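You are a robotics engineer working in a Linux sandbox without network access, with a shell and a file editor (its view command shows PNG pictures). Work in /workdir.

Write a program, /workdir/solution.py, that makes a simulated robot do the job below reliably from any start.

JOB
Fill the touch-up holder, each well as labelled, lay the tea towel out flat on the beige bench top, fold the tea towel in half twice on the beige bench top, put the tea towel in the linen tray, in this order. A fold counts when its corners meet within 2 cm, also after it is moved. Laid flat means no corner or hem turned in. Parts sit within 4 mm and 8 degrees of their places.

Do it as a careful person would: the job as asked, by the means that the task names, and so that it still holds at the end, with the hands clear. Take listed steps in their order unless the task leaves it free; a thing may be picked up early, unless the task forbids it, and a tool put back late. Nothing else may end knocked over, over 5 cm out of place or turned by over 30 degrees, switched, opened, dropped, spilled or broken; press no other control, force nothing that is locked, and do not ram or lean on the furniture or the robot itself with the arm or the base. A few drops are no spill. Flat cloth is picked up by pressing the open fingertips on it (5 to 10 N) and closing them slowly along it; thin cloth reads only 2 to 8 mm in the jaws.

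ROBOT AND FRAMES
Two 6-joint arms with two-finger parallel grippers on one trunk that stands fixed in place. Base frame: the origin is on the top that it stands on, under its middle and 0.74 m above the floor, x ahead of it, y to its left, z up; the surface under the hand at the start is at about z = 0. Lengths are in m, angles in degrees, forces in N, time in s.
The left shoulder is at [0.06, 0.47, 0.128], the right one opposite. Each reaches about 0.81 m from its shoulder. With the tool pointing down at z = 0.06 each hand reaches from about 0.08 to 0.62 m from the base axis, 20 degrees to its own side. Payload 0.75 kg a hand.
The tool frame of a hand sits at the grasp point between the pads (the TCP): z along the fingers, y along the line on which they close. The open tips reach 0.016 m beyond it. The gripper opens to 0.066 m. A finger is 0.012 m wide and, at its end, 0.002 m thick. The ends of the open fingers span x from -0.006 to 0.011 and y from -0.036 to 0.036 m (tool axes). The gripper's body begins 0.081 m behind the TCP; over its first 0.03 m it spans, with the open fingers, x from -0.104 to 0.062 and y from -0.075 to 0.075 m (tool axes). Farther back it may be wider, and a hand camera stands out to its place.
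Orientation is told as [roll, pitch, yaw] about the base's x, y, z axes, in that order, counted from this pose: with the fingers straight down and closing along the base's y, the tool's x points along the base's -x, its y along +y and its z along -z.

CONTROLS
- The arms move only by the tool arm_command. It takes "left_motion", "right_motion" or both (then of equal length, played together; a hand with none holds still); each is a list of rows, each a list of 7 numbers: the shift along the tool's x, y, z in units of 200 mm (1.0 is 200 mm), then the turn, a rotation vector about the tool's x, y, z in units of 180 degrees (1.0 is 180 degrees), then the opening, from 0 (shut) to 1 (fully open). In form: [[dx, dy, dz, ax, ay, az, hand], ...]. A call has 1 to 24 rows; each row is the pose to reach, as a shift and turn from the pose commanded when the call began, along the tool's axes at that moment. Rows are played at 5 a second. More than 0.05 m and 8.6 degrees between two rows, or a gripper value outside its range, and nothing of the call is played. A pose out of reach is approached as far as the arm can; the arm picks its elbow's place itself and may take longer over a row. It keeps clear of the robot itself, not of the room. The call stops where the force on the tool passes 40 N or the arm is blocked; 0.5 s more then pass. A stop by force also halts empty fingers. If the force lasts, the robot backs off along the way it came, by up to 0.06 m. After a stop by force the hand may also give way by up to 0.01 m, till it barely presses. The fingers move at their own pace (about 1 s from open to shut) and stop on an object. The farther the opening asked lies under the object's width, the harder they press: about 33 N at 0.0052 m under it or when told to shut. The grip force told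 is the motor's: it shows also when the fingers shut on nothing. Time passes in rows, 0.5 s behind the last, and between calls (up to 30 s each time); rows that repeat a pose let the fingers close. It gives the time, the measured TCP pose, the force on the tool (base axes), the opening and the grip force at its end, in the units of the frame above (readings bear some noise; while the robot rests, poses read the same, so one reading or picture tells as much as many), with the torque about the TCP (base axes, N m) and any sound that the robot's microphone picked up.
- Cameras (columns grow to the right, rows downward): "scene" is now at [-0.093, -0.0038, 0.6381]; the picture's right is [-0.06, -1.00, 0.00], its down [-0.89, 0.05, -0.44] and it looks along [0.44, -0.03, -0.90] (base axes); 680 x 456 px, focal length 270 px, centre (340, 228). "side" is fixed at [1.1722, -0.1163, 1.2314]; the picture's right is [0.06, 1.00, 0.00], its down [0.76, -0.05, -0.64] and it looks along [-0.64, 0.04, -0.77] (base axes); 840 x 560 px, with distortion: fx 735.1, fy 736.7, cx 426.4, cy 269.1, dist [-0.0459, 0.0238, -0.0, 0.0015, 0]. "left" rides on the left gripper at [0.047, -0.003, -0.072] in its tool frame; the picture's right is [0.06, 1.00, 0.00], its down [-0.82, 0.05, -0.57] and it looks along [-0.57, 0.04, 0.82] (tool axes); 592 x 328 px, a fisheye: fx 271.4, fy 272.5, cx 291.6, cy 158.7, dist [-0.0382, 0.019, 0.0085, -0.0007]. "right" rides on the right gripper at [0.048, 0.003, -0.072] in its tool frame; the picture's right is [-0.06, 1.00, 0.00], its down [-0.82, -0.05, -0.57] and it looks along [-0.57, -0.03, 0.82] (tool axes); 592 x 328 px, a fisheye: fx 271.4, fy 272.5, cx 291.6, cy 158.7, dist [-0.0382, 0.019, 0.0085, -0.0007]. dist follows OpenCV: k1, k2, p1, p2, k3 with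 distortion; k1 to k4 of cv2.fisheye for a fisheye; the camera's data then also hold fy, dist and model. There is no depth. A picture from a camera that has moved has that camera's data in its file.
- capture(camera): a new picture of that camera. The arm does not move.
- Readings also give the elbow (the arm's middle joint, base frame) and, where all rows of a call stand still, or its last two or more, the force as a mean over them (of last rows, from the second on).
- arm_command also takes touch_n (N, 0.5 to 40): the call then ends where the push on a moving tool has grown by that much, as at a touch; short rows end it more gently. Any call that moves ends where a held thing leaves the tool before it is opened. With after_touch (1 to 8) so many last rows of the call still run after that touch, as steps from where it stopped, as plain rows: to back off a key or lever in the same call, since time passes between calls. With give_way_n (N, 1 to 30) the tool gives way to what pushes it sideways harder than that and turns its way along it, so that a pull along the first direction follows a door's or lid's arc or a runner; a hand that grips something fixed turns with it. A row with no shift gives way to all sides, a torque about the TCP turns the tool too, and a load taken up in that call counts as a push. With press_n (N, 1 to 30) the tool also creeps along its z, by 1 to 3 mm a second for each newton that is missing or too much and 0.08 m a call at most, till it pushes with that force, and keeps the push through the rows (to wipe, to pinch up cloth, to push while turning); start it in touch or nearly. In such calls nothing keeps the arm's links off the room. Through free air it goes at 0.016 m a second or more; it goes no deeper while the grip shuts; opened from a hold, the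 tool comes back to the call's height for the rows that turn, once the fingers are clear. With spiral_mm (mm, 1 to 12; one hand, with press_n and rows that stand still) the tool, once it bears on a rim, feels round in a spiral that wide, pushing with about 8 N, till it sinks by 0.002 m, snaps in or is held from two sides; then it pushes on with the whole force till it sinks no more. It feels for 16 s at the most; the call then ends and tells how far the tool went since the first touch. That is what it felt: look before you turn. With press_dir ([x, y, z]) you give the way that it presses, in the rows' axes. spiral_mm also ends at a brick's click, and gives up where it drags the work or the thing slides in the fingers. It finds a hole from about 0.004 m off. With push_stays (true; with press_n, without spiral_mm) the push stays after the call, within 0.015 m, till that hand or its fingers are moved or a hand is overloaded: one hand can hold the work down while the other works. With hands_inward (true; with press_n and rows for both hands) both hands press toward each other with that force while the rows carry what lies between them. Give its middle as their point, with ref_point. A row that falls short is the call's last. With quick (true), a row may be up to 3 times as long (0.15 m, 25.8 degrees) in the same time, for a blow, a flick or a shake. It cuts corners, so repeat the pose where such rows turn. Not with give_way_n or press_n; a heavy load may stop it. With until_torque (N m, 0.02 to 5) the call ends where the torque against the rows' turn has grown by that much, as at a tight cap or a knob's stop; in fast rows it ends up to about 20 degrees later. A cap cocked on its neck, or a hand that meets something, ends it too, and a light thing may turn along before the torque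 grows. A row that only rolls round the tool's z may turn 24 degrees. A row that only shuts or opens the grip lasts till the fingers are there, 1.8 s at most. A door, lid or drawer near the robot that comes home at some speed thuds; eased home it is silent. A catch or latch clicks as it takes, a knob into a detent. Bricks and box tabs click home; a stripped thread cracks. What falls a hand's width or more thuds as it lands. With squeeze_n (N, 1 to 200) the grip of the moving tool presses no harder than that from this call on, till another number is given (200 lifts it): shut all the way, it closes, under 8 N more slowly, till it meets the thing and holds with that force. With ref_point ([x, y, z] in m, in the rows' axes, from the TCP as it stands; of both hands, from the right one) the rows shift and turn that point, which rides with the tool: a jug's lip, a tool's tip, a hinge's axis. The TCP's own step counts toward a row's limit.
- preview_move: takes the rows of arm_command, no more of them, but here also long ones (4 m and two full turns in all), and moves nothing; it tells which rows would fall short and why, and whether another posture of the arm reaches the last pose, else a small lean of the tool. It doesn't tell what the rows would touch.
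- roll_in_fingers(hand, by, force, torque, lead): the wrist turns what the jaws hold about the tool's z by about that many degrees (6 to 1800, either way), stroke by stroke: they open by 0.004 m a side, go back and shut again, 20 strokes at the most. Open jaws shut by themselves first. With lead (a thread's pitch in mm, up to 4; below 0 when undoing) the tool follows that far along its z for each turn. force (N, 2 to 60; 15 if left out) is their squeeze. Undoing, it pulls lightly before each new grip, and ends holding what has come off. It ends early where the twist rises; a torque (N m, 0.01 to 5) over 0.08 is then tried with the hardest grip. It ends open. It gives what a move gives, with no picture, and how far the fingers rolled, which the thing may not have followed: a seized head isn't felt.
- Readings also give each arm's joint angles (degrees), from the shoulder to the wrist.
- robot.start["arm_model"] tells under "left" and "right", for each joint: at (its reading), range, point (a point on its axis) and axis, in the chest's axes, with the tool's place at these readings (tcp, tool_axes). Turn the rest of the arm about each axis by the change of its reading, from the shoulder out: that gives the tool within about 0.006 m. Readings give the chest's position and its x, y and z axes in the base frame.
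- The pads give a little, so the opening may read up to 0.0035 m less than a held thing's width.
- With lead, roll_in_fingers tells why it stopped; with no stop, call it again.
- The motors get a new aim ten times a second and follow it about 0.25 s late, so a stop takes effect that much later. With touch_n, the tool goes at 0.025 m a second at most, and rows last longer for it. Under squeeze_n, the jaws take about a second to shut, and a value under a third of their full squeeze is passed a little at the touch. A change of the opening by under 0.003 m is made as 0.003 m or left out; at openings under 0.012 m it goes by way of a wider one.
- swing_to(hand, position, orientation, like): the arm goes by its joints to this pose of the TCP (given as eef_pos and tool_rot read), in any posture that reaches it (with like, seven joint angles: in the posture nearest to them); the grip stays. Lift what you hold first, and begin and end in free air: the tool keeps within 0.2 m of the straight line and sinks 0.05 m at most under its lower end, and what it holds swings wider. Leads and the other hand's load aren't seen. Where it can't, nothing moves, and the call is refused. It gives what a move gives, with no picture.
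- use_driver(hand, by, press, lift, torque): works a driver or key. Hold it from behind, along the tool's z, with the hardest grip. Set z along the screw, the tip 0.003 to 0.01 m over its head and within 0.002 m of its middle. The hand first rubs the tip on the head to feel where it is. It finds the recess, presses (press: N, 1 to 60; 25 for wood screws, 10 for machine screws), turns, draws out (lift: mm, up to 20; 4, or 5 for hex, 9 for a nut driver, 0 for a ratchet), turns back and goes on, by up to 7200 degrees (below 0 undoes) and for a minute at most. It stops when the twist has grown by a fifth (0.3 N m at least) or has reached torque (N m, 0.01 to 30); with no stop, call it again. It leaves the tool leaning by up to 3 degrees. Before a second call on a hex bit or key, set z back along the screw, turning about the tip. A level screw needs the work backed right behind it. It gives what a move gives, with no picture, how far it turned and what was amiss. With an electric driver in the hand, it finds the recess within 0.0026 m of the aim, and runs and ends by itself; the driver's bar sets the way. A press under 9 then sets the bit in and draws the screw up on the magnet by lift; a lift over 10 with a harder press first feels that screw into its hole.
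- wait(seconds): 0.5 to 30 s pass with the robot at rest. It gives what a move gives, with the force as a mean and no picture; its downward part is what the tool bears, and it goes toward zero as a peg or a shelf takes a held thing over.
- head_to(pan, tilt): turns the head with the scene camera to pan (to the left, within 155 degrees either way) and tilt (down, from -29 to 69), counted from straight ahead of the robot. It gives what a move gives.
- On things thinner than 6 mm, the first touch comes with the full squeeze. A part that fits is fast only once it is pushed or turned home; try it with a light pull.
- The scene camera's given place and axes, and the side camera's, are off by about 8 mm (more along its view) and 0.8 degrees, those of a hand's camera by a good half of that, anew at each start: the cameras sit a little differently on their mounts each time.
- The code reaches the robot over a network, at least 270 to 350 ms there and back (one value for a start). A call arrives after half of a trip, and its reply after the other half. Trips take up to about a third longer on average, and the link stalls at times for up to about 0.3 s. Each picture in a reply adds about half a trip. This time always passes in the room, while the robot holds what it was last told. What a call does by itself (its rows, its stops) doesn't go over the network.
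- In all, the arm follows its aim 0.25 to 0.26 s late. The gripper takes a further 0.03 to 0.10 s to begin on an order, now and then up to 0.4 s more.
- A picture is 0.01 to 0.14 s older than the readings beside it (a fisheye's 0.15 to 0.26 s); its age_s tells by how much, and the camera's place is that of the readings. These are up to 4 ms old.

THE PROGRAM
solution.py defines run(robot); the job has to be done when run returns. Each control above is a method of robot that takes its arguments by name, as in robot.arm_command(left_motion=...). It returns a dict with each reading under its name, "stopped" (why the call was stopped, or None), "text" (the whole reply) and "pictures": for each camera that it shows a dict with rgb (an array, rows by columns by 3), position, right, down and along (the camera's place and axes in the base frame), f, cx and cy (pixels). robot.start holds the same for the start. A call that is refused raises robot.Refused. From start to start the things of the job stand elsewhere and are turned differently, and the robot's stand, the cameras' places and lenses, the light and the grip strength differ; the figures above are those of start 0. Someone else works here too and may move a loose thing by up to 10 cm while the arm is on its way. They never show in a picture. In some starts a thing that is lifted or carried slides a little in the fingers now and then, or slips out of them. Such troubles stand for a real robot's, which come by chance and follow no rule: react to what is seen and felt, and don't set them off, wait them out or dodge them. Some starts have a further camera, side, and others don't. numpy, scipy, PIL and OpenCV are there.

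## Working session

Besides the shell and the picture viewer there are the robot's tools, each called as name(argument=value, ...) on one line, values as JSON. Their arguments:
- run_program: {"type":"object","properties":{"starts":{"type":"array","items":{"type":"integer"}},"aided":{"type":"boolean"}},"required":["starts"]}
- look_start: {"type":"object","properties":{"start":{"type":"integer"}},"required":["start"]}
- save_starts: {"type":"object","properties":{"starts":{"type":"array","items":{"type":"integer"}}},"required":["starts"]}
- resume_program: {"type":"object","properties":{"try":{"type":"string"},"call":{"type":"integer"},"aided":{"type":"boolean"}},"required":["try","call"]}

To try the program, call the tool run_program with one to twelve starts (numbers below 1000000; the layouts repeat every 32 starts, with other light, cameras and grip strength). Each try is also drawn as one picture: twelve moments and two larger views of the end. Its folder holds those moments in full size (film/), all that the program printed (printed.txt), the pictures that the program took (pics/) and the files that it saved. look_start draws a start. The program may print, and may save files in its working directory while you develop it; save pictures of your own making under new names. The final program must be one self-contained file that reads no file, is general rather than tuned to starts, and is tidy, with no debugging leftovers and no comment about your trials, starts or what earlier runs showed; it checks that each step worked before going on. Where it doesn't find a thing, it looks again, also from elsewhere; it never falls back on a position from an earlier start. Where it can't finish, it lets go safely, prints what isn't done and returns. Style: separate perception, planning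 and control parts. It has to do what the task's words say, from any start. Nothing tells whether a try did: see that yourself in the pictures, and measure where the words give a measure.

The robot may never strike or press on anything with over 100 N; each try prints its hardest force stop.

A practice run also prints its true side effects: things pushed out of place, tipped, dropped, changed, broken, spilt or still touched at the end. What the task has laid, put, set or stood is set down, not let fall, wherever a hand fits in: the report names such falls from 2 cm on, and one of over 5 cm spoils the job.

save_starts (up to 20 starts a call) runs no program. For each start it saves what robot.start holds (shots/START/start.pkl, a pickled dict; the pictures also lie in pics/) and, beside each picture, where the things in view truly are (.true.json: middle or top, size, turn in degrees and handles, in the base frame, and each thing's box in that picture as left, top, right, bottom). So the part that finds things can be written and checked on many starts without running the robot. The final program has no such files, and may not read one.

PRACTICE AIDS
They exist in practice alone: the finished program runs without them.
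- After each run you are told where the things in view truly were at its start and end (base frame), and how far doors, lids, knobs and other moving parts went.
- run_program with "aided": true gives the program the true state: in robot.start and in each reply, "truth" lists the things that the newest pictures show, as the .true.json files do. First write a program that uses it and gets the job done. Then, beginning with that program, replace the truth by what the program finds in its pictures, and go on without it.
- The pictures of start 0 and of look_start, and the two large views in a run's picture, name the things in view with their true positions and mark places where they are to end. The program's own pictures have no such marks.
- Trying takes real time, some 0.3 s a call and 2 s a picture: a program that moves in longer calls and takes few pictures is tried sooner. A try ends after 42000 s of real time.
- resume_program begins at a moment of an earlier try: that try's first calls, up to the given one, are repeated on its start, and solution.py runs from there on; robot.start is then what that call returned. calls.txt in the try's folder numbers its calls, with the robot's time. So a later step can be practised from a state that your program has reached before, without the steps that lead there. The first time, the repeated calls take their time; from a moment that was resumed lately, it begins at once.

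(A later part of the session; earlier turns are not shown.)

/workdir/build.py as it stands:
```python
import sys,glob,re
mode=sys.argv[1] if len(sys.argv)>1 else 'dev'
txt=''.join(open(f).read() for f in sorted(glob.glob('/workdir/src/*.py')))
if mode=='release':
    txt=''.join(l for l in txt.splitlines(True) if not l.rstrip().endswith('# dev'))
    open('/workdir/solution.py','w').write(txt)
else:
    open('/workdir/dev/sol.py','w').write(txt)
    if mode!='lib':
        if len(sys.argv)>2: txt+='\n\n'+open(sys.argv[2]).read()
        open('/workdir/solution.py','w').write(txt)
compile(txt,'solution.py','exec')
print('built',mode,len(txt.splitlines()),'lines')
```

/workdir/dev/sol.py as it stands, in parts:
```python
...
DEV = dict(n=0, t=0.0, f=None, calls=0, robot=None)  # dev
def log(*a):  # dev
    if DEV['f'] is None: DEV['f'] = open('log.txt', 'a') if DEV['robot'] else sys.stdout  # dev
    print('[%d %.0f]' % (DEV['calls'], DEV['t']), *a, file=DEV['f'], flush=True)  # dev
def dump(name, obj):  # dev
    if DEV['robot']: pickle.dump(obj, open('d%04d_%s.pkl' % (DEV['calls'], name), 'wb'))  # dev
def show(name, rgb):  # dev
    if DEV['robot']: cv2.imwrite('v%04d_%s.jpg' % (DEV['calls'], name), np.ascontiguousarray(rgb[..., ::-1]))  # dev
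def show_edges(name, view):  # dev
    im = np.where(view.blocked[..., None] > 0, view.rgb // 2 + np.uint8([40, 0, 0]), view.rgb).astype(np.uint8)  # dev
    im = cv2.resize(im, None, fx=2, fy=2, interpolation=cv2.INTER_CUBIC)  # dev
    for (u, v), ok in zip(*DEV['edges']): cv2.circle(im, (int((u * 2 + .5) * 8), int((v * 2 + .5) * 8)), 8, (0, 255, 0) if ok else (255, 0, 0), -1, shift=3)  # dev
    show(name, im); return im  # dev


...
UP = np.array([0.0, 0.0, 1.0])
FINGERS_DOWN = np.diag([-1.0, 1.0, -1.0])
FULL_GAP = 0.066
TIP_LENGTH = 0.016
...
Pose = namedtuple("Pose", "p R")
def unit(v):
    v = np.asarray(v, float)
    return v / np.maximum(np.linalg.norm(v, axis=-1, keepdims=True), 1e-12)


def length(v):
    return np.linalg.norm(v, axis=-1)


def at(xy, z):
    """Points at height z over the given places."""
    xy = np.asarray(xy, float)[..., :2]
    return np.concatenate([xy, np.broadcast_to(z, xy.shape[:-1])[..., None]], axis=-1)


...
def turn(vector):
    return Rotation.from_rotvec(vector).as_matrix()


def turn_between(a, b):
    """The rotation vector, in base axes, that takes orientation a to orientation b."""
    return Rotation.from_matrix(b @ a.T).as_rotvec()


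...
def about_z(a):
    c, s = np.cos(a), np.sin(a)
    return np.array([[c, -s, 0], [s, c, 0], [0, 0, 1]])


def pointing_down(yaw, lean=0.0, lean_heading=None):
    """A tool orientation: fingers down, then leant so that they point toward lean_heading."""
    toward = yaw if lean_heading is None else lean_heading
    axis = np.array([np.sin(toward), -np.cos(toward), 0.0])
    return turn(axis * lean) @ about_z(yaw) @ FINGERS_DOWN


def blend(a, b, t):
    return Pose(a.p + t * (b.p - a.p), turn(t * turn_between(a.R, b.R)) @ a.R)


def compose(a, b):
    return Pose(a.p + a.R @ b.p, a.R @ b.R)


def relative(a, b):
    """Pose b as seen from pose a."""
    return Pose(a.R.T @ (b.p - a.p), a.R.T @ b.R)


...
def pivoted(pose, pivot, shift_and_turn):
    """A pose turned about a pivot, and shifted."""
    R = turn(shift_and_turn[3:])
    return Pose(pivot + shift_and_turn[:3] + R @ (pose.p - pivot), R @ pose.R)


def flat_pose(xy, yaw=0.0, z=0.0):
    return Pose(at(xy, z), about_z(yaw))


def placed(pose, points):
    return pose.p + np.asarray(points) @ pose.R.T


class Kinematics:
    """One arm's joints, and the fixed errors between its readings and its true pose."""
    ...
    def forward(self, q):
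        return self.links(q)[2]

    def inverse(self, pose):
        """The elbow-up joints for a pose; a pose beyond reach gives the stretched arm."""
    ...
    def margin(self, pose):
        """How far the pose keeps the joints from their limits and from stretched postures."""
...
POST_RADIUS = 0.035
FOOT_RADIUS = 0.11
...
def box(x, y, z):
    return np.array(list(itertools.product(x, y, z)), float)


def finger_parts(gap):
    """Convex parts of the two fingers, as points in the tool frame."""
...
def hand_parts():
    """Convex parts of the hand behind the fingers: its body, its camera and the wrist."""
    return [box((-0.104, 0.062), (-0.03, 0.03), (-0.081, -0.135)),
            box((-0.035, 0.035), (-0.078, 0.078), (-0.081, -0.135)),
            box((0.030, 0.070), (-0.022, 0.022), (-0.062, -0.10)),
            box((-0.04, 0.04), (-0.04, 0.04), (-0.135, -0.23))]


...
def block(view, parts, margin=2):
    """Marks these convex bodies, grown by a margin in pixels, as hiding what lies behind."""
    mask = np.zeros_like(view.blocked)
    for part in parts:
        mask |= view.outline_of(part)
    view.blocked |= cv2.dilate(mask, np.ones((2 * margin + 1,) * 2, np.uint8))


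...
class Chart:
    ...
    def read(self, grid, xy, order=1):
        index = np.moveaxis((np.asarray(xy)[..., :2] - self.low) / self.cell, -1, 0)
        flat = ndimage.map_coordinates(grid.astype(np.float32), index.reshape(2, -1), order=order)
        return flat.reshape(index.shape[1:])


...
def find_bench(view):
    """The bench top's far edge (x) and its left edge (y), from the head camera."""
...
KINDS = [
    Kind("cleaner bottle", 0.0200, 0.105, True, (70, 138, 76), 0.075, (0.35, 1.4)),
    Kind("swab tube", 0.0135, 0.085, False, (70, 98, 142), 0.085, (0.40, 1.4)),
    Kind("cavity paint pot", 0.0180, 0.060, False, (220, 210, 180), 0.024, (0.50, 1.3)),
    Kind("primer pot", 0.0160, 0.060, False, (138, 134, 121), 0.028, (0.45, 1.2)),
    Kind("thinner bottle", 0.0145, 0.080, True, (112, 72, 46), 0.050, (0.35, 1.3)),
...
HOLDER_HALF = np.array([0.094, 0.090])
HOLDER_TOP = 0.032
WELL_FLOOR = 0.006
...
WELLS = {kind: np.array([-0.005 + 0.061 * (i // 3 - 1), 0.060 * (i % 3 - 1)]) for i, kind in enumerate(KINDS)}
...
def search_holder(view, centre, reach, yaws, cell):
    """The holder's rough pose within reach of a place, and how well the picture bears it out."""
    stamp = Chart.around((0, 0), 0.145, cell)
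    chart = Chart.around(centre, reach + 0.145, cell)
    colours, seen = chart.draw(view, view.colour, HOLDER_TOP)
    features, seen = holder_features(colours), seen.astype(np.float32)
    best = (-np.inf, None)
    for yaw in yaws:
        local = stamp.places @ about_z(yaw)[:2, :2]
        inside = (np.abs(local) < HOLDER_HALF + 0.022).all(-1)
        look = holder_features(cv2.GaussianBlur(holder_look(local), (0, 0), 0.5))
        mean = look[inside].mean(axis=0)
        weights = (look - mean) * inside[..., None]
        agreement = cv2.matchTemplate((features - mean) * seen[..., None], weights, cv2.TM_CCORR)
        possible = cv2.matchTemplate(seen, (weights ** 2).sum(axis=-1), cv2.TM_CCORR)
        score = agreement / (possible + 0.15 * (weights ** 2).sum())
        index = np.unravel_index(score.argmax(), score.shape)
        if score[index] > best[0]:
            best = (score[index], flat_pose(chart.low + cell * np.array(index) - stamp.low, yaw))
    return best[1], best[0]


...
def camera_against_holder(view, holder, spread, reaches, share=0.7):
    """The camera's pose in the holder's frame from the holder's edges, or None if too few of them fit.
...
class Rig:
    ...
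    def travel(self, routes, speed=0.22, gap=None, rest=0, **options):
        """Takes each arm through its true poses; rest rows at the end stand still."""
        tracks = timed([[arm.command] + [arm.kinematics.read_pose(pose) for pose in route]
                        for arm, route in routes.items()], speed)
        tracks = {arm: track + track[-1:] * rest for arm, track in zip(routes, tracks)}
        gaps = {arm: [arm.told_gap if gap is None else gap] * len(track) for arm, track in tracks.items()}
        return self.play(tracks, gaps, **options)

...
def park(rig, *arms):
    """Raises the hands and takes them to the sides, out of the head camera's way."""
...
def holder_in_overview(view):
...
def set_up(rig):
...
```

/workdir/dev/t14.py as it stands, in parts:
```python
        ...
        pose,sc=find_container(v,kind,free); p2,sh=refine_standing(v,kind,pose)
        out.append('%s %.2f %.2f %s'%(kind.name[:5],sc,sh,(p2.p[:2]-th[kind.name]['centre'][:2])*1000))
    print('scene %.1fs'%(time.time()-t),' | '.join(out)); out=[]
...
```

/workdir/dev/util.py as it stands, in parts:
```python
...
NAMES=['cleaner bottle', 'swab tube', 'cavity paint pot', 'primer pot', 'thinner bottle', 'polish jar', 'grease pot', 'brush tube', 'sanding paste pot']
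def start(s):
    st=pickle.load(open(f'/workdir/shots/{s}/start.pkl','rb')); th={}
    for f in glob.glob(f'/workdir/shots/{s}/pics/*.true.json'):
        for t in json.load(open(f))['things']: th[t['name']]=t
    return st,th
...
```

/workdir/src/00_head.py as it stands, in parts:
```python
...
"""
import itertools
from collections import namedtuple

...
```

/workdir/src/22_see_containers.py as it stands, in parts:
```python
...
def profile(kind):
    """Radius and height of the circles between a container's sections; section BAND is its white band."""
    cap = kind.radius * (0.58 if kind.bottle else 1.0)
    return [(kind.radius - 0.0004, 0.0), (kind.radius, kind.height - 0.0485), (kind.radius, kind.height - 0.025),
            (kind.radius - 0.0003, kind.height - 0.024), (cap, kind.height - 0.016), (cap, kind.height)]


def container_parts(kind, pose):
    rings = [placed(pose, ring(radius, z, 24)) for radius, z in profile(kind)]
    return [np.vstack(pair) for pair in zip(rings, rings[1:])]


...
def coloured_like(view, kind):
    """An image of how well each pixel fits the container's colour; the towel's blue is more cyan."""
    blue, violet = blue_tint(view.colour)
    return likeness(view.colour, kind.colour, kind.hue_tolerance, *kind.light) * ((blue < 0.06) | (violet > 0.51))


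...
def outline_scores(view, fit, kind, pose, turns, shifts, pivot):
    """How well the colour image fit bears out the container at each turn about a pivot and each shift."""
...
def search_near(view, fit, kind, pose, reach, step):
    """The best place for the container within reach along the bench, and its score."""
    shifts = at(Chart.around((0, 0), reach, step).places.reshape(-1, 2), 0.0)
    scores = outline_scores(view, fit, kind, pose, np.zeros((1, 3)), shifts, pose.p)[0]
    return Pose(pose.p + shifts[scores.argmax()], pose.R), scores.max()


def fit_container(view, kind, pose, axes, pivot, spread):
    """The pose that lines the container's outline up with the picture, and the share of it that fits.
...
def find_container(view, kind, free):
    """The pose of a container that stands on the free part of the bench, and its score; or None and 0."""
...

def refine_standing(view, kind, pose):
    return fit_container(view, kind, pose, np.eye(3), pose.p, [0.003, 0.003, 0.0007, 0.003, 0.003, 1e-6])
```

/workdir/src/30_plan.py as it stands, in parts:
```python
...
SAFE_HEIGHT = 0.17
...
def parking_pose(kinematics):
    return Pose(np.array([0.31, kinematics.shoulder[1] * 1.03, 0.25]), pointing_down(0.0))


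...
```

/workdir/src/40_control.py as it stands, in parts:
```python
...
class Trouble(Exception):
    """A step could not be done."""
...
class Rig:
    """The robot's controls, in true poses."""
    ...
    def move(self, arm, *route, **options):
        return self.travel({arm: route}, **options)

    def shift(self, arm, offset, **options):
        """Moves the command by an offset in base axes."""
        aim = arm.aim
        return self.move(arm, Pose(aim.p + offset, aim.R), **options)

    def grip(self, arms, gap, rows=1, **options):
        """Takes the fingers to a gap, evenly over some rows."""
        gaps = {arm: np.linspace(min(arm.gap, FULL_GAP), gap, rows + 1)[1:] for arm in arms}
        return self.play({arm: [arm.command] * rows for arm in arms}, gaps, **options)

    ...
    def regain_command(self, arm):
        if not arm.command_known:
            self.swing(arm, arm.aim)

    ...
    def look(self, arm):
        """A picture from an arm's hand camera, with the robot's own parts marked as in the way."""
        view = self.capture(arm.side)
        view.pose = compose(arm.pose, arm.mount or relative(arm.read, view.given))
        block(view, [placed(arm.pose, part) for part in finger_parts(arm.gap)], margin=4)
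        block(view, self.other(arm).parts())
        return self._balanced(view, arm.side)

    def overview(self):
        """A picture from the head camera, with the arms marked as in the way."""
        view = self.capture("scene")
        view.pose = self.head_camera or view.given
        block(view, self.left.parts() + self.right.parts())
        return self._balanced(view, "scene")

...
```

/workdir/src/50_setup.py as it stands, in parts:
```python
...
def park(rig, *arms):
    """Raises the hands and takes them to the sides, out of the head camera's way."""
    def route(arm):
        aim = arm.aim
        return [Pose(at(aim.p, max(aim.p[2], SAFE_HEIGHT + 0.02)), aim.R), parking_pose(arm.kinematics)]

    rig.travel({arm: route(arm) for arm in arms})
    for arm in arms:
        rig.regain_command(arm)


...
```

```bash
cd /workdir && python3 - <<'E'
p='src/22_see_containers.py'; s=open(p).read()
a=s.index('    cap = kind.radius'); b=s.index('def container_parts')
s=s[:a]+'''    radius, height = kind.radius, kind.height
    cap = 0.58 * radius if kind.bottle else radius - 0.0002
    return [(radius - 0.0005, 0.0), (radius, height - 0.048), (radius, height - 0.025),
            (radius - 0.0003, height - 0.024), (cap, height - 0.016), (cap, height - 0.0017)]


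'''+s[b:]
a=s.index('def refine_standing')
s=s[:a]+'''def refine_standing(view, kind, pose):
    return fit_container(view, kind, pose, np.eye(3), pose.p, [0.003, 0.003, 0.001, 0.003, 0.003, 1e-6])


def find_held(view, kind, tool, held):
    """The container's pose in the tool frame, starting from where it last was; None if it does not show."""
    def fitted(pose):
        return fit_container(view, kind, pose, tool.R, tool.p, [0.002, 0.0007, 0.003, 0.008, 0.04, 1e-6])

    expected = compose(tool, held)
    turns = np.radians(np.arange(-30, 31, 3))[:, None] * tool.R[:, 1]
    shifts = box(np.arange(-0.008, 0.0081, 0.001), [0.0], np.arange(-0.012, 0.0301, 0.002)) @ tool.R.T
    scores = outline_scores(view, coloured_like(view, kind), kind, expected, turns, shifts, tool.p)
    i, j = np.unravel_index((scores - 2 * length(shifts) - 0.2 * length(turns)[:, None]).argmax(), scores.shape)
    slid, slid_share = fitted(pivoted(expected, tool.p, np.append(shifts[j], turns[i])))
    pose, share = fitted(expected)
    if slid_share > share + 0.03:
        pose, share = slid, slid_share
    log('  held', kind.name, 'score %.2f share %.2f/%.2f' % (scores[i, j], share, slid_share), (relative(tool, pose).p * 1000).round(1), np.degrees(turn_between(held.R, relative(tool, pose).R)).round(1))  # dev
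    fitted(pose); show_edges('held', view)  # dev
    return relative(tool, pose) if share > 0.5 else None
'''
open(p,'w').write(s)

p='src/30_plan.py'; s=open(p).read()
s+='''

def arc(kinematics, start, goal, pieces=6):
    """Poses from start to goal on a curve round the arm's own foot."""
    def polar(pose):
        azimuth = kinematics.azimuth(pose.p)
        back = about_z(-azimuth)
        return azimuth, Pose(back @ (pose.p - kinematics.shoulder), back @ pose.R)

    (first, a), (last, b) = polar(start), polar(goal)
    return [compose(Pose(kinematics.shoulder, about_z(first + t * (last - first))), blend(a, b, t))
            for t in np.linspace(0, 1, pieces + 1)[1:]]


def raised(pose, z):
    return Pose(at(pose.p, z), pose.R)


def skin(corners, spacing=0.008):
    """Points on the faces of a solid with eight corners, given as two boxes' worth of sections or as one box."""
    grid = corners.reshape(2, 2, 2, 3)
    shares = [np.linspace(0, 1, int(length(np.diff(grid, axis=axis)).max() / spacing) + 2) for axis in range(3)]
    mesh = box(*shares)
    mesh = mesh[((mesh == 0) | (mesh == 1)).any(axis=1)]
    u, v, w = (np.stack([1 - share, share], axis=1) for share in mesh.T)
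    return np.einsum("ni,nj,nk,ijkd->nd", u, v, w, grid)


def hand_skin(gap):
    return np.vstack([skin(part, 0.007) for part in finger_parts(gap)] + [skin(part, 0.014) for part in hand_parts()])


class Obstacles:
    """Upright columns and the holder, which a hand has to keep clear of."""

    def __init__(self, arms, holder, containers):
        self.holder = holder
        columns = [(0.0, 0.0, POST_RADIUS + 0.008, 1.0), (0.0, 0.0, 0.06, 0.04)]
        for kinematics in arms:
            columns += [(*kinematics.shoulder[:2], FOOT_RADIUS, 0.02), (*kinematics.shoulder[:2], 0.085, 0.18)]
        for kind, pose in containers.items():
            if pose.R[2, 2] > 0.9:
                columns += [(*pose.p[:2], radius, pose.p[2] + z + 0.002) for radius, z in profile(kind)[3::2]]
            else:
                along = placed(pose, np.linspace(0.1, 0.9, 5)[:, None] * kind.height * UP)
                columns += [(x, y, kind.radius + 0.003, z + kind.radius) for x, y, z in along]
        self.columns = np.array(columns)

    def clearance(self, points):
        """The least distance of the points from any obstacle; below zero where they are inside one."""
        def distance(aside, above):
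            return np.hypot(np.maximum(aside, 0), np.maximum(above, 0)) + np.minimum(np.maximum(aside, above), 0)

        columns = self.columns[length(self.columns[:, :2] - points[:, :2].mean(axis=0)) < 0.32]
        gaps = distance(length(points[:, None, :2] - columns[:, :2]) - columns[:, 2], points[:, 2:] - columns[:, 3])
        local = (points - self.holder.p) @ self.holder.R
        from_holder = distance((np.abs(local[:, :2]) - HOLDER_HALF).max(axis=1), local[:, 2] - HOLDER_TOP + 0.008)
        return min(gaps.min(initial=1.0), from_holder.min())


Grasp = namedtuple("Grasp", "pose gap clearance")
PAD_MIDDLE = np.array([0.003, 0.0, 0.0])
ENOUGH_CLEARANCE = 0.012
YAWS = np.radians(np.arange(-85, 86, 10))


def grip_height(kind):
    """As low as the well allows for a short container, and on the body for a bottle."""
    return max(0.047, kind.height - (0.042 if kind.bottle else 0.020))


def best_hand_pose(kinematics, obstacles, options, gap):
    """Of poses with their costs, the reachable one that leaves the hand the most room for its cost."""
    points = hand_skin(gap)
    best, best_value = None, -np.inf
    for pose, cost in sorted(options, key=lambda option: option[1]):
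        if ENOUGH_CLEARANCE - cost <= best_value:
            break
        if min(kinematics.margin(pose), kinematics.margin(raised(pose, SAFE_HEIGHT + 0.03))) > 0.03:
            clearance = obstacles.clearance(placed(pose, points))
            if min(clearance, ENOUGH_CLEARANCE) - cost > best_value:
                best, best_value = Grasp(pose, gap, clearance), min(clearance, ENOUGH_CLEARANCE) - cost
    return best


def plan_grasp(kinematics, obstacles, kind, container):
    """How to take a standing container from above."""
    point = placed(container, grip_height(kind) * UP)
    azimuth = kinematics.azimuth(point)
    options = []
    for yaw, lean in itertools.product(YAWS, np.radians([0, 10, -10, 20, -20])):
        R = pointing_down(azimuth + yaw, lean)
        options.append((Pose(point - R @ PAD_MIDDLE, R), 0.001 * abs(yaw) + 0.012 * abs(lean)))
    return best_hand_pose(kinematics, obstacles, options, min(FULL_GAP, 2 * kind.radius + 0.016))


def tool_for(held, bottom, R):
    """The tool pose near orientation R that holds the container upright with its bottom at a point."""
    axis = R @ held.R[:, 2]
    upright = turn(unit(np.cross(axis, UP)) * np.arccos(np.clip(axis[2], -1, 1))) @ R
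    return Pose(bottom - upright @ held.p, upright)


def plan_setting(kinematics, obstacles, kind, held, bottom):
    """How to stand a held container at a point and let go of it."""
    azimuth = kinematics.azimuth(bottom)
    options = [(tool_for(held, bottom, pointing_down(azimuth + yaw)), 0.002 * abs(yaw)) for yaw in YAWS]
    return best_hand_pose(kinematics, obstacles, options, 2 * kind.radius + 0.009)


def plan_crossing(kinematics, obstacles, points, start, goal):
    """A route up from start and across to above goal, as low as the points of the hand and its load allow."""
    for z in np.arange(max(start.p[2] + 0.02, goal.p[2]), 0.26, 0.01):
        route = [raised(start, z)] + arc(kinematics, raised(start, z), raised(goal, z), 24)
        room = [obstacles.clearance(placed(pose, points)) for pose in route]
        if min(room) > min(0.022, room[0] - 0.002 if z > SAFE_HEIGHT + 0.03 else 1.0):
            break
    return route[::4]
'''
open(p,'w').write(s)

p='src/40_control.py'; s=open(p).read()
s=s.replace('''    def grip(self, arms''','''    def home_in(self, arm, goal, **options):
        """Moves so that the tool itself comes to the goal, if it trails its command as it does now."""
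        aim, pose = arm.aim, arm.pose
        return self.move(arm, Pose(goal.p + aim.p - pose.p, aim.R @ pose.R.T @ goal.R), **options)

    def grip(self, arms''')
open(p,'w').write(s)
E
cat > src/51_fill.py <<'E'


# ======================================================================================
# The job: filling the holder
# ======================================================================================

class Filling:
    """Puts the containers into their wells with the left hand."""

    def __init__(self, rig, holder, bench):
        self.rig, self.arm, self.kinematics = rig, rig.left, rig.left.kinematics
        self.holder, self.bench = holder, bench
        self.loose = {}
        self.seated = set()

    # What is where

    def seat(self, kind):
        return compose(self.holder, flat_pose(WELLS[kind], z=WELL_FLOOR))

    def obstacles(self, without=None):
        containers = {**self.loose, **{kind: self.seat(kind) for kind in self.seated}}
        containers.pop(without, None)
        return Obstacles([arm.kinematics for arm in self.rig.arms], self.holder, containers)

    def free(self, points):
        """Whether places are on the bench, beside the holder and the robot."""
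        xy = points[..., :2]
        off_holder = (np.abs((xy - self.holder.p[:2]) @ self.holder.R[:2, :2]) > HOLDER_HALF).any(axis=-1)
        off_robot = (length(xy) > 0.06) & (length(xy - self.kinematics.shoulder[:2]) > 0.10)
        return off_holder & off_robot & (xy < self.bench).all(axis=-1) & (xy > [-0.09, -0.26]).all(axis=-1)

    def hide_seated(self, view):
        block(view, [part for kind in self.seated for part in container_parts(kind, self.seat(kind))])

    def missing(self):
        return [kind for kind in KINDS if kind not in self.seated and kind not in self.loose]

    def survey(self):
        """Finds the holder and the containers anew with the head camera."""
        park(self.rig, self.arm)
        view = self.rig.overview()
        seen = holder_in_overview(view)
        if length(seen.p - self.holder.p) > 0.003 or length(turn_between(seen.R, self.holder.R)) > 0.02:
            self.holder = seen
        self.hide_seated(view)
        self.loose = {}
        for kind in self.missing():
            pose, score = find_container(view, kind, self.free)
            log('survey', kind.name, None if pose is None else pose.p, '%.2f' % score)  # dev
            if score > 0.35:
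                self.loose[kind] = pose

    def update_near(self, view, point):
        """Notes the containers that a hand camera shows near a point; returns their kinds."""
        def near(points):
            return self.free(points) & (length(points[..., :2] - point[:2]) < 0.14)

        self.hide_seated(view)
        found = set()
        for kind in set(KINDS) - self.seated:
            pose, score = find_container(view, kind, near)
            as_known = kind in self.loose and pose is not None and length(pose.p - self.loose[kind].p) < 0.015
            if score > (0.3 if as_known else 0.5):
                pose, share = refine_standing(view, kind, pose)
                log('  near', kind.name, pose.p, '%.2f %.2f' % (score, share), as_known)  # dev
                if share > (0.4 if as_known else 0.6):
                    self.loose[kind] = flat_pose(pose.p)
                    found.add(kind)
        return found

    def cross_to(self, goal, load=(), **options):
        points = np.vstack([hand_skin(max(self.arm.gap, options.get("gap", 0.0)))] + list(load))
        route = plan_crossing(self.kinematics, self.obstacles(), points, self.arm.pose, goal)
        if self.rig.move(self.arm, *route, rest=1, **options):
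            raise Trouble("the arm was stopped on its way")

    # Taking a container

    def plan(self, kind):
        return plan_grasp(self.kinematics, self.obstacles(without=kind), kind, self.loose[kind])

    def next_kind(self, failures):
        """The lowest container that the hand has room to take."""
        def order(kind):
            grasp = self.plan(kind)
            return failures[kind], -min(grasp.clearance, 0.007) if grasp else 1.0, kind.height

        return min(self.loose, key=order)

    def look_at(self, kind):
        """Looks at the container from above, and again while it is not where it was thought to be."""
        for _ in range(3):
            grasp, before = self.plan(kind), self.loose[kind]
            if grasp is None:
                raise Trouble(f"the {kind.name} is out of reach")
            self.cross_to(raised(grasp.pose, 0.16), gap=FULL_GAP)
            self.rig.regain_command(self.arm)
            if kind not in self.update_near(self.rig.look(self.arm), before.p):
                break
            if length(self.loose[kind].p - before.p) < 0.015:
                return
        raise Trouble(f"the {kind.name} is not where it was")

    def take(self, kind):
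        """Grips the container; returns its pose in the tool frame."""
        rig, arm = self.rig, self.arm
        self.look_at(kind)
        grasp = self.plan(kind)
        if grasp is None or grasp.clearance < 0.0:
            raise Trouble(f"there is no room to take the {kind.name}")
        log('TAKE', kind.name, grasp.pose.p, 'clearance %.3f' % grasp.clearance, np.degrees(turn_between(FINGERS_DOWN, grasp.pose.R)).round())  # dev
        over = raised(grasp.pose, kind.height + TIP_LENGTH + 0.012)
        rig.move(arm, raised(grasp.pose, max(arm.aim.p[2], over.p[2] + 0.025)), gap=grasp.gap)
        rig.move(arm, over, speed=0.1)
        view = rig.look(arm)
        known = self.loose[kind]
        container, score = search_near(view, coloured_like(view, kind), kind, known, 0.005, 0.001)
        container, share = refine_standing(view, kind, container)
        log('  over', (container.p - known.p) * 1000, '%.2f %.2f' % (score, share)); show_edges('over', view)  # dev
        if score < 0.25:
            raise Trouble(f"the {kind.name} is not where it was")
        goal = Pose(grasp.pose.p + at(container.p - known.p, 0.0), grasp.pose.R)
        rig.home_in(arm, raised(goal, over.p[2] - 0.008), speed=0.06)
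        rig.home_in(arm, goal, touch_n=9)
        log('  at grasp', (arm.pose.p - goal.p) * 1000)  # dev
        if arm.pose.p[2] > goal.p[2] + 0.006:
            raise Trouble(f"the fingers met something on the way to the {kind.name}")
        rig.grip([arm], 0.0, squeeze_n=200)
        held = relative(arm.pose, flat_pose(container.p))
        self.check_grip(kind)
        del self.loose[kind]
        return Pose(held.p * [1, 0, 1], held.R)

    def check_grip(self, kind):
        if not -0.005 < self.arm.gap - 2 * kind.radius < 0.003:
            raise Trouble(f"the {kind.name} is not in the fingers")

    # Setting it into its well

    def look_in_hand(self, kind, held):
        """A picture from the hand with the container in it, and the container's pose in the tool frame."""
        self.check_grip(kind)
        view = self.rig.look(self.arm)
        held = find_held(view, kind, self.arm.pose, held) or held
        block(view, container_parts(kind, compose(self.arm.pose, held)))
        self.hide_seated(view)
        return view, held

    def track_holder(self, view):
        """Corrects the holder's pose from a hand camera's picture; false if it is not about where it was."""
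        camera = camera_against_holder(view, self.holder, [0.002, 0.002, 0.0007, 0.003, 0.003, 0.008],
                                       (5, 3, 2, 1.5), share=0.55)
        show_edges('holder', view)  # dev
        if camera is not None:
            R = view.pose.R @ camera.R.T
            self.holder = Pose(view.pose.p - R @ camera.p, R)
        return camera is not None

    def carry_to_well(self, kind, held):
        """Brings the container over its well; returns its pose in the tool frame and the plan for setting it."""
        for _ in range(3):
            setting = plan_setting(self.kinematics, self.obstacles(), kind, held, self.seat(kind).p)
            if setting is None:
                raise Trouble(f"the well of the {kind.name} is out of reach")
            self.cross_to(raised(setting.pose, setting.pose.p[2] + 0.07), container_parts(kind, held))
            self.rig.regain_command(self.arm)
            view, held = self.look_in_hand(kind, held)
            if self.track_holder(view):
                return held, setting
            self.survey()
        raise Trouble("the holder is not where it was")

    def hover(self, kind, held, R, height):
        """The tool pose that holds the container over its well, its bottom at a height over the holder."""
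        return tool_for(held, placed(self.holder, at(WELLS[kind], HOLDER_TOP + height)), R)

    def offset(self, kind, held):
        """Where the container's bottom is from the middle of its well's mouth."""
        return relative(self.holder, compose(self.arm.pose, held)).p - at(WELLS[kind], HOLDER_TOP)

    def line_up(self, kind, held, R):
        """Brings the bottom to just over the well, in steps that all go down so that the joints trail alike."""
        rig, arm = self.rig, self.arm
        for attempt in range(4):
            rig.move(arm, self.hover(kind, held, R, 0.045), self.hover(kind, held, R, 0.022), speed=0.1, rest=1)
            if attempt == 0:
                view, held = self.look_in_hand(kind, held)
                if not self.track_holder(view):
                    raise Trouble("the holder is not where it was")
            for height in (0.015, 0.011, 0.008, 0.005, 0.003):
                rig.home_in(arm, self.hover(kind, held, R, height), speed=0.03)
                log('  line', (self.offset(kind, held) * 1000).round(1))  # dev
                if height < 0.006 and length(self.offset(kind, held)[:2]) < 0.0005 + 0.0002 * attempt:
                    return held
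        return held

    def insert(self, kind, held, setting):
        rig, arm = self.rig, self.arm
        bottom = WELL_FLOOR - HOLDER_TOP
        for attempt in range(4):
            held = self.line_up(kind, held, setting.pose.R)
            rig.home_in(arm, self.hover(kind, held, setting.pose.R, bottom - 0.004), touch_n=7)
            log('  down', (self.offset(kind, held) * 1000).round(1), arm.force)  # dev
            if attempt and self.offset(kind, held)[2] > -0.005:
                rig.grip([arm], 0.0, rows=2, press_n=6, spiral_mm=3, press_dir=(-UP @ arm.command.R).tolist())
                log('  spiral', (self.offset(kind, held) * 1000).round(1), arm.force)  # dev
            if bottom + 0.004 < self.offset(kind, held)[2] < -0.005:
                rig.home_in(arm, self.hover(kind, held, setting.pose.R, bottom - 0.004), touch_n=12)
                log('  on down', (self.offset(kind, held) * 1000).round(1), arm.force)  # dev
            self.check_grip(kind)
            if self.offset(kind, held)[2] < bottom + 0.008:
                return
            rig.shift(arm, 0.06 * UP, speed=0.08)
            rig.regain_command(arm)
        raise Trouble(f"the {kind.name} does not go into its well")

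    def let_go(self, kind, gap):
        """Opens the fingers a little, rises and looks whether the container sits in its well."""
        rig, arm = self.rig, self.arm
        rig.grip([arm], gap)
        rig.shift(arm, (self.seat(kind).p[2] + kind.height + 0.06 - arm.aim.p[2]) * UP, speed=0.1, rest=1)
        view = rig.look(arm)
        pose, score = search_near(view, coloured_like(view, kind), kind, self.seat(kind), 0.003, 0.001)
        pose, share = fit_container(view, kind, pose, np.eye(3), pose.p, [0.002, 0.002, 0.004, 0.01, 0.01, 1e-6])
        log('  seated', (relative(self.seat(kind), pose).p * 1000).round(1), '%.2f %.2f' % (score, share)); show_edges('seated', view)  # dev
        self.seated.add(kind)

    def put(self, kind):
        held = self.take(kind)
        self.rig.shift(self.arm, 0.045 * UP, speed=0.12, rest=1)
        _, held = self.look_in_hand(kind, held)
        held, setting = self.carry_to_well(kind, held)
        self.insert(kind, held, setting)
        self.let_go(kind, setting.gap)

    def run(self):
        failures = dict.fromkeys(KINDS, 0)
        self.survey()
        while self.loose and max(failures.values()) < 3:
            kind = self.next_kind(failures)
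            try:
                self.put(kind)
            except Trouble as trouble:
                log('TROUBLE', trouble)  # dev
                failures[kind] += 1
                if self.arm.told_gap == 0 and self.arm.gap > 0.01: raise  # dev
                self.survey()
        park(self.rig, self.arm)
E
cat > exp/e5.py <<'E'
def run(robot):
    rig=Rig(robot)
    holder,view=set_up(rig)
    Filling(rig,holder,find_bench(view)).run()
    rig.overview()
E
python3 build.py dev exp/e5.py && cd dev && cat > t16.py <<'E'
from util import *
np.set_printoptions(precision=1)
ks=[Kinematics('left'),Kinematics('right')]
t=time.time()
for s in range(32):
    st,th=start(s)
    if any(n not in th for n in NAMES): print(s,'missing'); continue
    holder=flat_pose(th['touch-up holder']['centre']); loose={k:flat_pose(th[k.name]['centre']) for k in KINDS}; seated={}
    out=[]
    while loose:
        gs={k:plan_grasp(ks[0],Obstacles(ks,holder,{**{a:b for a,b in loose.items() if a!=k},**seated}),k,loose[k]) for k in loose}
        k=min(gs,key=lambda k:(-min(gs[k].clearance,0.007) if gs[k] else 1,k.height)); g=gs[k]
        if g is None: out.append('NONE'); break
        held=relative(g.pose,loose.pop(k)); seat=compose(holder,flat_pose(WELLS[k],z=WELL_FLOOR)); ob=Obstacles(ks,holder,{**loose,**seated})
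        se=plan_setting(ks[0],ob,k,held,seat.p); seated[k]=seat
        lean=round(np.degrees(np.arccos(-g.pose.R[2,2])))
        if g.clearance<0.007 or se.clearance<0.007 or lean: out.append('%s %.0f/%.0f lean %d'%(k.name[:5],g.clearance*1000,se.clearance*1000,lean))
    print(s,out)
print(time.time()-t)
E
python3 t16.py
```

```text
built dev 1486 lines
0 ['polis 21/12 lean 20']Traceback (most recent call last):
  File "/workdir/dev/t16.py", line 17, in <module>
    if g.clearance<0.007 or se.clearance<0.007 or lean: out.append('%s %.0f/%.0f lean %d'%(k.name[:5],g.clearance*1000,se.clearance*1000,lean))
                            ^^^^^^^^^^^^
AttributeError: 'NoneType' object has no attribute 'clearance'
```

```bash
cd /workdir && python3 - <<'E'
p='src/30_plan.py'; s=open(p).read()
a=s.index('def arc('); b=s.index('def raised')
s=s[:a]+'''def arc(kinematics, start, goal, pieces=6):
    """Poses from start to goal along which the joints turn evenly and the height changes evenly."""
    first, last = kinematics.inverse(start), kinematics.inverse(goal)
    return [raised(kinematics.forward(first + t * (last - first)), start.p[2] + t * (goal.p[2] - start.p[2]))
            for t in np.linspace(0, 1, pieces + 1)[1:-1]] + [goal]


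'''+s[b:]
s=s.replace("YAWS = np.radians(np.arange(-85, 86, 10))","YAWS = np.radians(np.arange(-160, 161, 10))")
s=s.replace("raised(pose, SAFE_HEIGHT + 0.03))) > 0.03","raised(pose, SAFE_HEIGHT + 0.015))) > 0.03")
a=s.index('def plan_grasp'); b=s.index('def tool_for')
s=s[:a]+s[b:]
s=s.replace('''def plan_crossing(''','''def plan_grasp(kinematics, obstacles, kind, container, seat):
    """How to take a standing container from above, with a lean that also suits its seat."""
    point = placed(container, grip_height(kind) * UP)
    azimuth = kinematics.azimuth(point)
    options = []
    for lean in np.radians([0, 10, -10, 20, -20]):
        poses = [Pose(point - R @ PAD_MIDDLE, R) for R in (pointing_down(azimuth + yaw, lean) for yaw in YAWS)]
        setting = plan_setting(kinematics, obstacles, kind, relative(poses[0], container), seat.p)
        if setting is not None:
            cost = 0.012 * abs(lean) + setting.cost
            options += [(pose, cost + 0.001 * abs(yaw)) for pose, yaw in zip(poses, YAWS)]
    return best_hand_pose(kinematics, obstacles, options, min(FULL_GAP, 2 * kind.radius + 0.016))


def plan_crossing(''')
s=s.replace('"pose gap clearance"','"pose gap clearance cost"')
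a=s.index('    best, best_value = None'); b=s.index('def tool_for')
s=s[:a]+'''    best = None
    for pose, cost in sorted(options, key=lambda option: option[1]):
        if best and cost >= best.cost:
            break
        if min(kinematics.margin(pose), kinematics.margin(raised(pose, SAFE_HEIGHT + 0.015))) > 0.03:
            clearance = obstacles.clearance(placed(pose, points))
            cost += max(ENOUGH_CLEARANCE - clearance, 0.0)
            if best is None or cost < best.cost:
                best = Grasp(pose, gap, clearance, cost)
    return best


'''+s[b:]
s=s.replace("def hand_skin(gap):","@functools.lru_cache(maxsize=64)\ndef hand_skin(gap):")
s=s.replace('''"""Points on the faces of a solid with eight corners, given as two boxes' worth of sections or as one box."""''','''"""Points on the faces of a box-like solid with these eight corners."""''')
open(p,'w').write(s)
p='src/00_head.py'; s=open(p).read(); s=s.replace("import itertools\n","import functools\nimport itertools\n"); open(p,'w').write(s)
p='src/51_fill.py'; s=open(p).read()
s=s.replace("kind, self.loose[kind])\n\n    def next_kind","kind, self.loose[kind], self.seat(kind))\n\n    def next_kind")
a=s.index('        def order(kind):'); b=s.index('    def look_at')
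s=s[:a]+'''        best = (-np.inf, None)
        for kind in sorted(self.loose, key=lambda kind: (failures[kind], kind.height)):
            grasp = self.plan(kind)
            room = grasp.clearance if grasp else -1.0
            if room > 0.007:
                return kind
            best = max(best, (room - 0.005 * failures[kind], kind))
        return best[1]

'''+s[b:]
open(p,'w').write(s)
p='src/50_setup.py'; s=open(p).read()
a=s.index('    def route(arm)'); b=s.index('    rig.travel({arm: route')
s=s[:a]+'''    def route(arm):
        start = raised(arm.aim, max(arm.aim.p[2], SAFE_HEIGHT + 0.01))
        return [start] + arc(arm.kinematics, start, parking_pose(arm.kinematics))

'''+s[b:]
open(p,'w').write(s)
E
python3 build.py dev exp/e5.py && cd dev && python3 - <<'E'
s=open('t16.py').read()
s=s.replace("k,loose[k]) for k","k,loose[k],compose(holder,flat_pose(WELLS[k],z=WELL_FLOOR))) for k").replace("or lean:","or lean>10:")
s=s.replace("'%s %.0f/%.0f lean %d'%(k.name[:5],g.clearance*1000,se.clearance*1000,lean)","'%s %.0f/%.0f lean %d yaw %.0f/%.0f'%(k.name[:5],g.clearance*1000,se.clearance*1000,lean,np.degrees(ks[0].inverse(g.pose)[5]),np.degrees(ks[0].inverse(se.pose)[5]))")
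open('t16.py','w').write(s)
E
python3 t16.py | grep -v "\[\]"
```

```text
built dev 1490 lines
0 ['polis 21/12 lean 20 yaw -0/-0']
2 ['brush 18/18 lean 20 yaw 0/61']
3 ['thinn 9/8 lean 20 yaw -0/-24']
5 ['cavit 22/12 lean 20 yaw -0/-0']
6 ['sandi 14/12 lean 20 yaw -26/0']
9 ['swab  10/15 lean 20 yaw 0/-0']
11 ['sandi 19/12 lean 20 yaw -0/-43']
12 ['sandi 11/12 lean 20 yaw 22/43', 'polis -2/8 lean 20 yaw 0/-40']
15 ['sandi 18/12 lean 20 yaw 0/-43']
16 ['thinn 13/12 lean 20 yaw -11/33']
21 ['thinn 6/8 lean 20 yaw -0/-17']
24 ['brush -1/18 lean 20 yaw 0/61']
27 ['swab  7/13 lean 20 yaw 0/47']
29 ['cavit 10/12 lean 20 yaw -106/0']
30 ['thinn 18/12 lean 20 yaw 0/33']
73.03246474266052
```

```bash
cd /workdir && sed -i 's/columns += \[(\*kinematics.shoulder\[:2\], FOOT_RADIUS, 0.02), (\*kinematics.shoulder\[:2\], 0.085, 0.18)\]/columns += [(*kinematics.shoulder[:2], *size) for size in ((FOOT_RADIUS, 0.02), (0.08, 0.09), (0.06, 0.18))]/' src/30_plan.py && python3 build.py dev exp/e5.py && cd dev && python3 t16.py | grep -e "^12" -e "^24" -e "^21" -e "^3 "; python3 - <<'E'
from util import *
for s,n in ((12,'polish jar'),(24,'brush tube')):
    st,th=start(s); c=np.array(th[n]['centre']); print(c,length(c[:2]-[0.06,0.47]))
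E
```

```text
built dev 1490 lines
3 []
12 ['polis 15/12 lean 20 yaw 0/0']
21 []
24 []
[0.073 0.346 0.028] 0.12467958934805648
[0.178 0.426 0.043] 0.12593649193144932
```

run_program(starts=[12], aided=true)

```text
start 12: the program crashed; ended at 71 s after 42 calls; force stops 0; side effects: none; picture: runs/012_start12/film.png
truly, at the start (base frame, m): cleaner bottle middle [0.278, 0.198, 0.053], turned -26.0 degrees; swab tube middle [0.205, 0.117, 0.043], turned 102.0 degrees; cavity paint pot middle [0.044, 0.172, 0.03], turned -34.0 degrees; primer pot middle [0.297, 0.279, 0.03], turned 123.0 degrees; thinner bottle middle [0.292, 0.006, 0.04], turned -109.0 degrees; polish jar middle [0.073, 0.346, 0.028], turned -13.0 degrees; grease pot middle [0.097, 0.27, 0.028], turned -107.0 degrees; brush tube middle [0.221, 0.386, 0.043], turned 89.0 degrees; sanding paste pot middle [0.201, 0.464, 0.028], turned 146.0 degrees; tea towel middle [0.449, -0.078, 0.023], its own corners [[0.446, -0.103, 0.001], [0.33, -0.124, 0.013], [0.488, -0.009, 0.001], [0.555, -0.148, 0.001]], 23% lying open; beige bench top top [0.26, -0.07, 0.0], turned 90.0 degrees; tray top [0.41, -0.465, 0.004], turned 90.0 degrees; linen tray middle [0.41, -0.465, 0.015], turned 90.0 degrees; touch-up holder middle [0.475, 0.27, 0.016], turned 90.0 degrees
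truly, at the end (base frame, m): cleaner bottle middle [0.278, 0.198, 0.053], turned -26.0 degrees; swab tube middle [0.205, 0.117, 0.043], turned 102.0 degrees; cavity paint pot middle [0.044, 0.172, 0.03], turned -34.0 degrees; primer pot middle [0.297, 0.279, 0.03], turned 123.0 degrees; thinner bottle middle [0.292, 0.006, 0.04], turned -109.0 degrees; polish jar middle [0.073, 0.346, 0.028], turned -13.0 degrees; grease pot middle [0.097, 0.27, 0.028], turned -107.0 degrees; brush tube middle [0.221, 0.386, 0.043], turned 89.0 degrees; sanding paste pot middle [0.201, 0.464, 0.028], turned 146.0 degrees; tea towel middle [0.449, -0.078, 0.023], its own corners [[0.446, -0.103, 0.001], [0.33, -0.124, 0.013], [0.488, -0.009, 0.001], [0.555, -0.148, 0.001]], 23% lying open; beige bench top top [0.26, -0.07, 0.0], turned 90.0 degrees; tray top [0.41, -0.465, 0.004], turned 90.0 degrees; linen tray middle [0.41, -0.465, 0.015], turned 90.0 degrees; steel parts dish middle [0.12, 0.76, 0.191], turned 90.0 degrees; touch-up holder middle [0.475, 0.27, 0.016], turned 90.0 degrees
Traceback (most recent call last):
  File "solution.py", line 1489, in run
    Filling(rig,holder,find_bench(view)).run()
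    ~~~~~~~~~~~~~~~~~~~~~~~~~~~~~~~~~~~~~~~~^^
  File "solution.py", line 1477, in run
    self.put(kind)
    ~~~~~~~~^^^^^^
  File "solution.py", line 1464, in put
    held = self.take(kind)
  File "solution.py", line 1342, in take
    self.look_at(kind)
    ~~~~~~~~~~~~^^^^^^
  File "solution.py", line 1331, in look_at
    self.cross_to(raised(grasp.pose, 0.16), gap=FULL_GAP)
    ~~~~~~~~~~~~~^^^^^^^^^^^^^^^^^^^^^^^^^^^^^^^^^^^^^^^^
  File "solution.py", line 1305, in cross_to
    route = plan_crossing(self.kinematics, self.obstacles(), points, self.arm.pose, goal)
  File "solution.py", line 971, in plan_crossing
    return route[::4]
           ^^^^^
UnboundLocalError: cannot access local variable 'route' where it is not associated with a value
```

```bash
cd /workdir && cd $(ls -d runs/* | tail -1) && pwd && sed -n '/survey/,$p' log.txt | grep -v -e " near " | cut -c1-170 | head -90
```

```text
/workdir/runs/012_start12
[42 71] survey cleaner bottle [0.2785 0.1968 0.    ] 0.53
[42 71] survey swab tube [0.2052 0.1162 0.    ] 0.42
[42 71] survey cavity paint pot [0.0465 0.1722 0.    ] 0.67
[42 71] survey primer pot [0.3018 0.2785 0.    ] 0.54
[42 71] survey thinner bottle [0.2909 0.0057 0.    ] 0.80
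[42 71] survey polish jar [0.0749 0.3445 0.    ] 0.76
[42 71] survey grease pot [0.0989 0.2682 0.    ] 0.63
[42 71] survey brush tube [0.2234 0.384  0.    ] 0.64
[42 71] survey sanding paste pot [0.2046 0.4622 0.    ] 0.59
```

```bash
cd /workdir && python3 - <<'E'
p='src/30_plan.py'; s=open(p).read()
a=s.index('def arc('); b=s.index('def raised')
s=s[:a]+'''def arc(kinematics, start, goal, pieces=6, roll_delay=1.0):
    """Poses from start to goal along which the joints and the height change evenly; the roll may lag or lead."""
    first, last = kinematics.inverse(start), kinematics.inverse(goal)
    powers = np.array([1, 1, 1, 1, 1, roll_delay])
    return [raised(kinematics.forward(first + t ** powers * (last - first)), start.p[2] + t * (goal.p[2] - start.p[2]))
            for t in np.linspace(0, 1, pieces + 1)[1:-1]] + [goal]


'''+s[b:]
a=s.index('def plan_crossing')
s=s[:a]+'''def plan_crossing(kinematics, obstacles, points, start, goal):
    """A route up from start and across to above goal, as low as the points of the hand and its load allow."""
    def route_at(z, roll_delay):
        top = raised(start, max(z, start.p[2]))
        return [top] + arc(kinematics, top, raised(goal, z), 24, roll_delay)

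    def room(route):
        return min(0.022, *(obstacles.clearance(placed(pose, points)) for pose in route))

    highest = max(0.22, goal.p[2])
    roll_delay = max((1.0, 4.0, 0.25), key=lambda delay: room(route_at(highest, delay)))
    best = room(route_at(highest, roll_delay))
    routes = (route_at(z, roll_delay) for z in np.append(np.arange(goal.p[2], highest, 0.01), highest))
    return next(route for route in routes if room(route) > best - 0.002)[::2]
'''
open(p,'w').write(s)
E
cat > exp/resume.py <<'E'
def save_cal(rig,holder,bench):
    key=tuple(np.round(DEV['truth']['cleaner bottle']['centre'][:2],2)) if 'truth' in DEV else None
    pickle.dump(dict(arms=[(a.kinematics.joint_errors,tuple(a.mount)) for a in rig.arms],head=tuple(rig.head_camera),holder=tuple(holder),bench=bench),open('cal.pkl','wb'))
def load_cal(rig,path):
    d=pickle.load(open(path,'rb'))
    for a,(j,m) in zip(rig.arms,d['arms']): a.kinematics.joint_errors=j; a.mount=Pose(*m)
    rig.head_camera=Pose(*d['head']); return Pose(*d['holder']),d['bench']
E
cat > exp/e5.py <<'E'
exec(open('/workdir/exp/resume.py').read())
def run(robot):
    rig=Rig(robot)
    holder,view=set_up(rig); bench=find_bench(view); save_cal(rig,holder,bench); log('SETUP DONE',bench)
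    f=Filling(rig,holder,bench); f.run(); save_cal(rig,f.holder,bench)
    rig.overview(); log('FILL DONE')
    for k in KINDS: 
        t=DEV['truth'][k.name]; log(k.name,((np.array(t['centre'])-DEV['truth']['touch-up holder']['centre']-at(WELLS[k],k.height/2-0.01))*1000).round(),t['tilt'])
E
python3 build.py dev exp/e5.py
```

```text
built dev 1500 lines
```

run_program(starts=[12], aided=true)

```text
start 12: the program crashed; ended at 248 s after 156 calls; force stops 0; side effects: tk paste is still touched; picture: runs/013_start12/film.png
truly, at the start (base frame, m): cleaner bottle middle [0.278, 0.198, 0.053], turned -26.0 degrees; swab tube middle [0.205, 0.117, 0.043], turned 102.0 degrees; cavity paint pot middle [0.044, 0.172, 0.03], turned -34.0 degrees; primer pot middle [0.297, 0.279, 0.03], turned 123.0 degrees; thinner bottle middle [0.292, 0.006, 0.04], turned -109.0 degrees; polish jar middle [0.073, 0.346, 0.028], turned -13.0 degrees; grease pot middle [0.097, 0.27, 0.028], turned -107.0 degrees; brush tube middle [0.221, 0.386, 0.043], turned 89.0 degrees; sanding paste pot middle [0.201, 0.464, 0.028], turned 146.0 degrees; tea towel middle [0.449, -0.078, 0.023], its own corners [[0.446, -0.103, 0.001], [0.33, -0.124, 0.013], [0.488, -0.009, 0.001], [0.555, -0.148, 0.001]], 23% lying open; beige bench top top [0.26, -0.07, 0.0], turned 90.0 degrees; tray top [0.41, -0.465, 0.004], turned 90.0 degrees; linen tray middle [0.41, -0.465, 0.015], turned 90.0 degrees; touch-up holder middle [0.475, 0.27, 0.016], turned 90.0 degrees
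truly, at the end (base frame, m): cleaner bottle middle [0.278, 0.198, 0.053], turned -26.0 degrees; swab tube middle [0.205, 0.117, 0.043], turned 102.0 degrees; cavity paint pot middle [0.044, 0.172, 0.03], turned -34.0 degrees; primer pot middle [0.297, 0.279, 0.03], turned 123.0 degrees; thinner bottle middle [0.292, 0.006, 0.04], turned -109.0 degrees; polish jar middle [0.466, 0.33, 0.034], turned 52.0 degrees; grease pot middle [0.529, 0.211, 0.034], turned -106.0 degrees; brush tube middle [0.221, 0.386, 0.043], turned 89.0 degrees; sanding paste pot middle [0.527, 0.332, 0.08], turned 152.0 degrees; tea towel middle [0.449, -0.078, 0.023], its own corners [[0.446, -0.103, 0.001], [0.33, -0.124, 0.013], [0.488, -0.009, 0.001], [0.555, -0.148, 0.001]], 23% lying open; beige bench top top [0.26, -0.07, 0.0], turned 90.0 degrees; tray top [0.41, -0.465, 0.004], turned 90.0 degrees; touch-up holder middle [0.472, 0.271, 0.016], turned 91.0 degrees; linen tray middle [0.41, -0.465, 0.015], turned 90.0 degrees
Traceback (most recent call last):
  File "solution.py", line 1497, in run
    f=Filling(rig,holder,bench); f.run(); save_cal(rig,f.holder,bench)
                                 ~~~~~^^
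  File "solution.py", line 1484, in run
    self.put(kind)
    ~~~~~~~~^^^^^^
  File "solution.py", line 1475, in put
    self.insert(kind, held, setting)
    ~~~~~~~~~~~^^^^^^^^^^^^^^^^^^^^^
  File "solution.py", line 1457, in insert
    raise Trouble(f"the {kind.name} does not go into its well")
<run_path>.Trouble: the sanding paste pot does not go into its well
```

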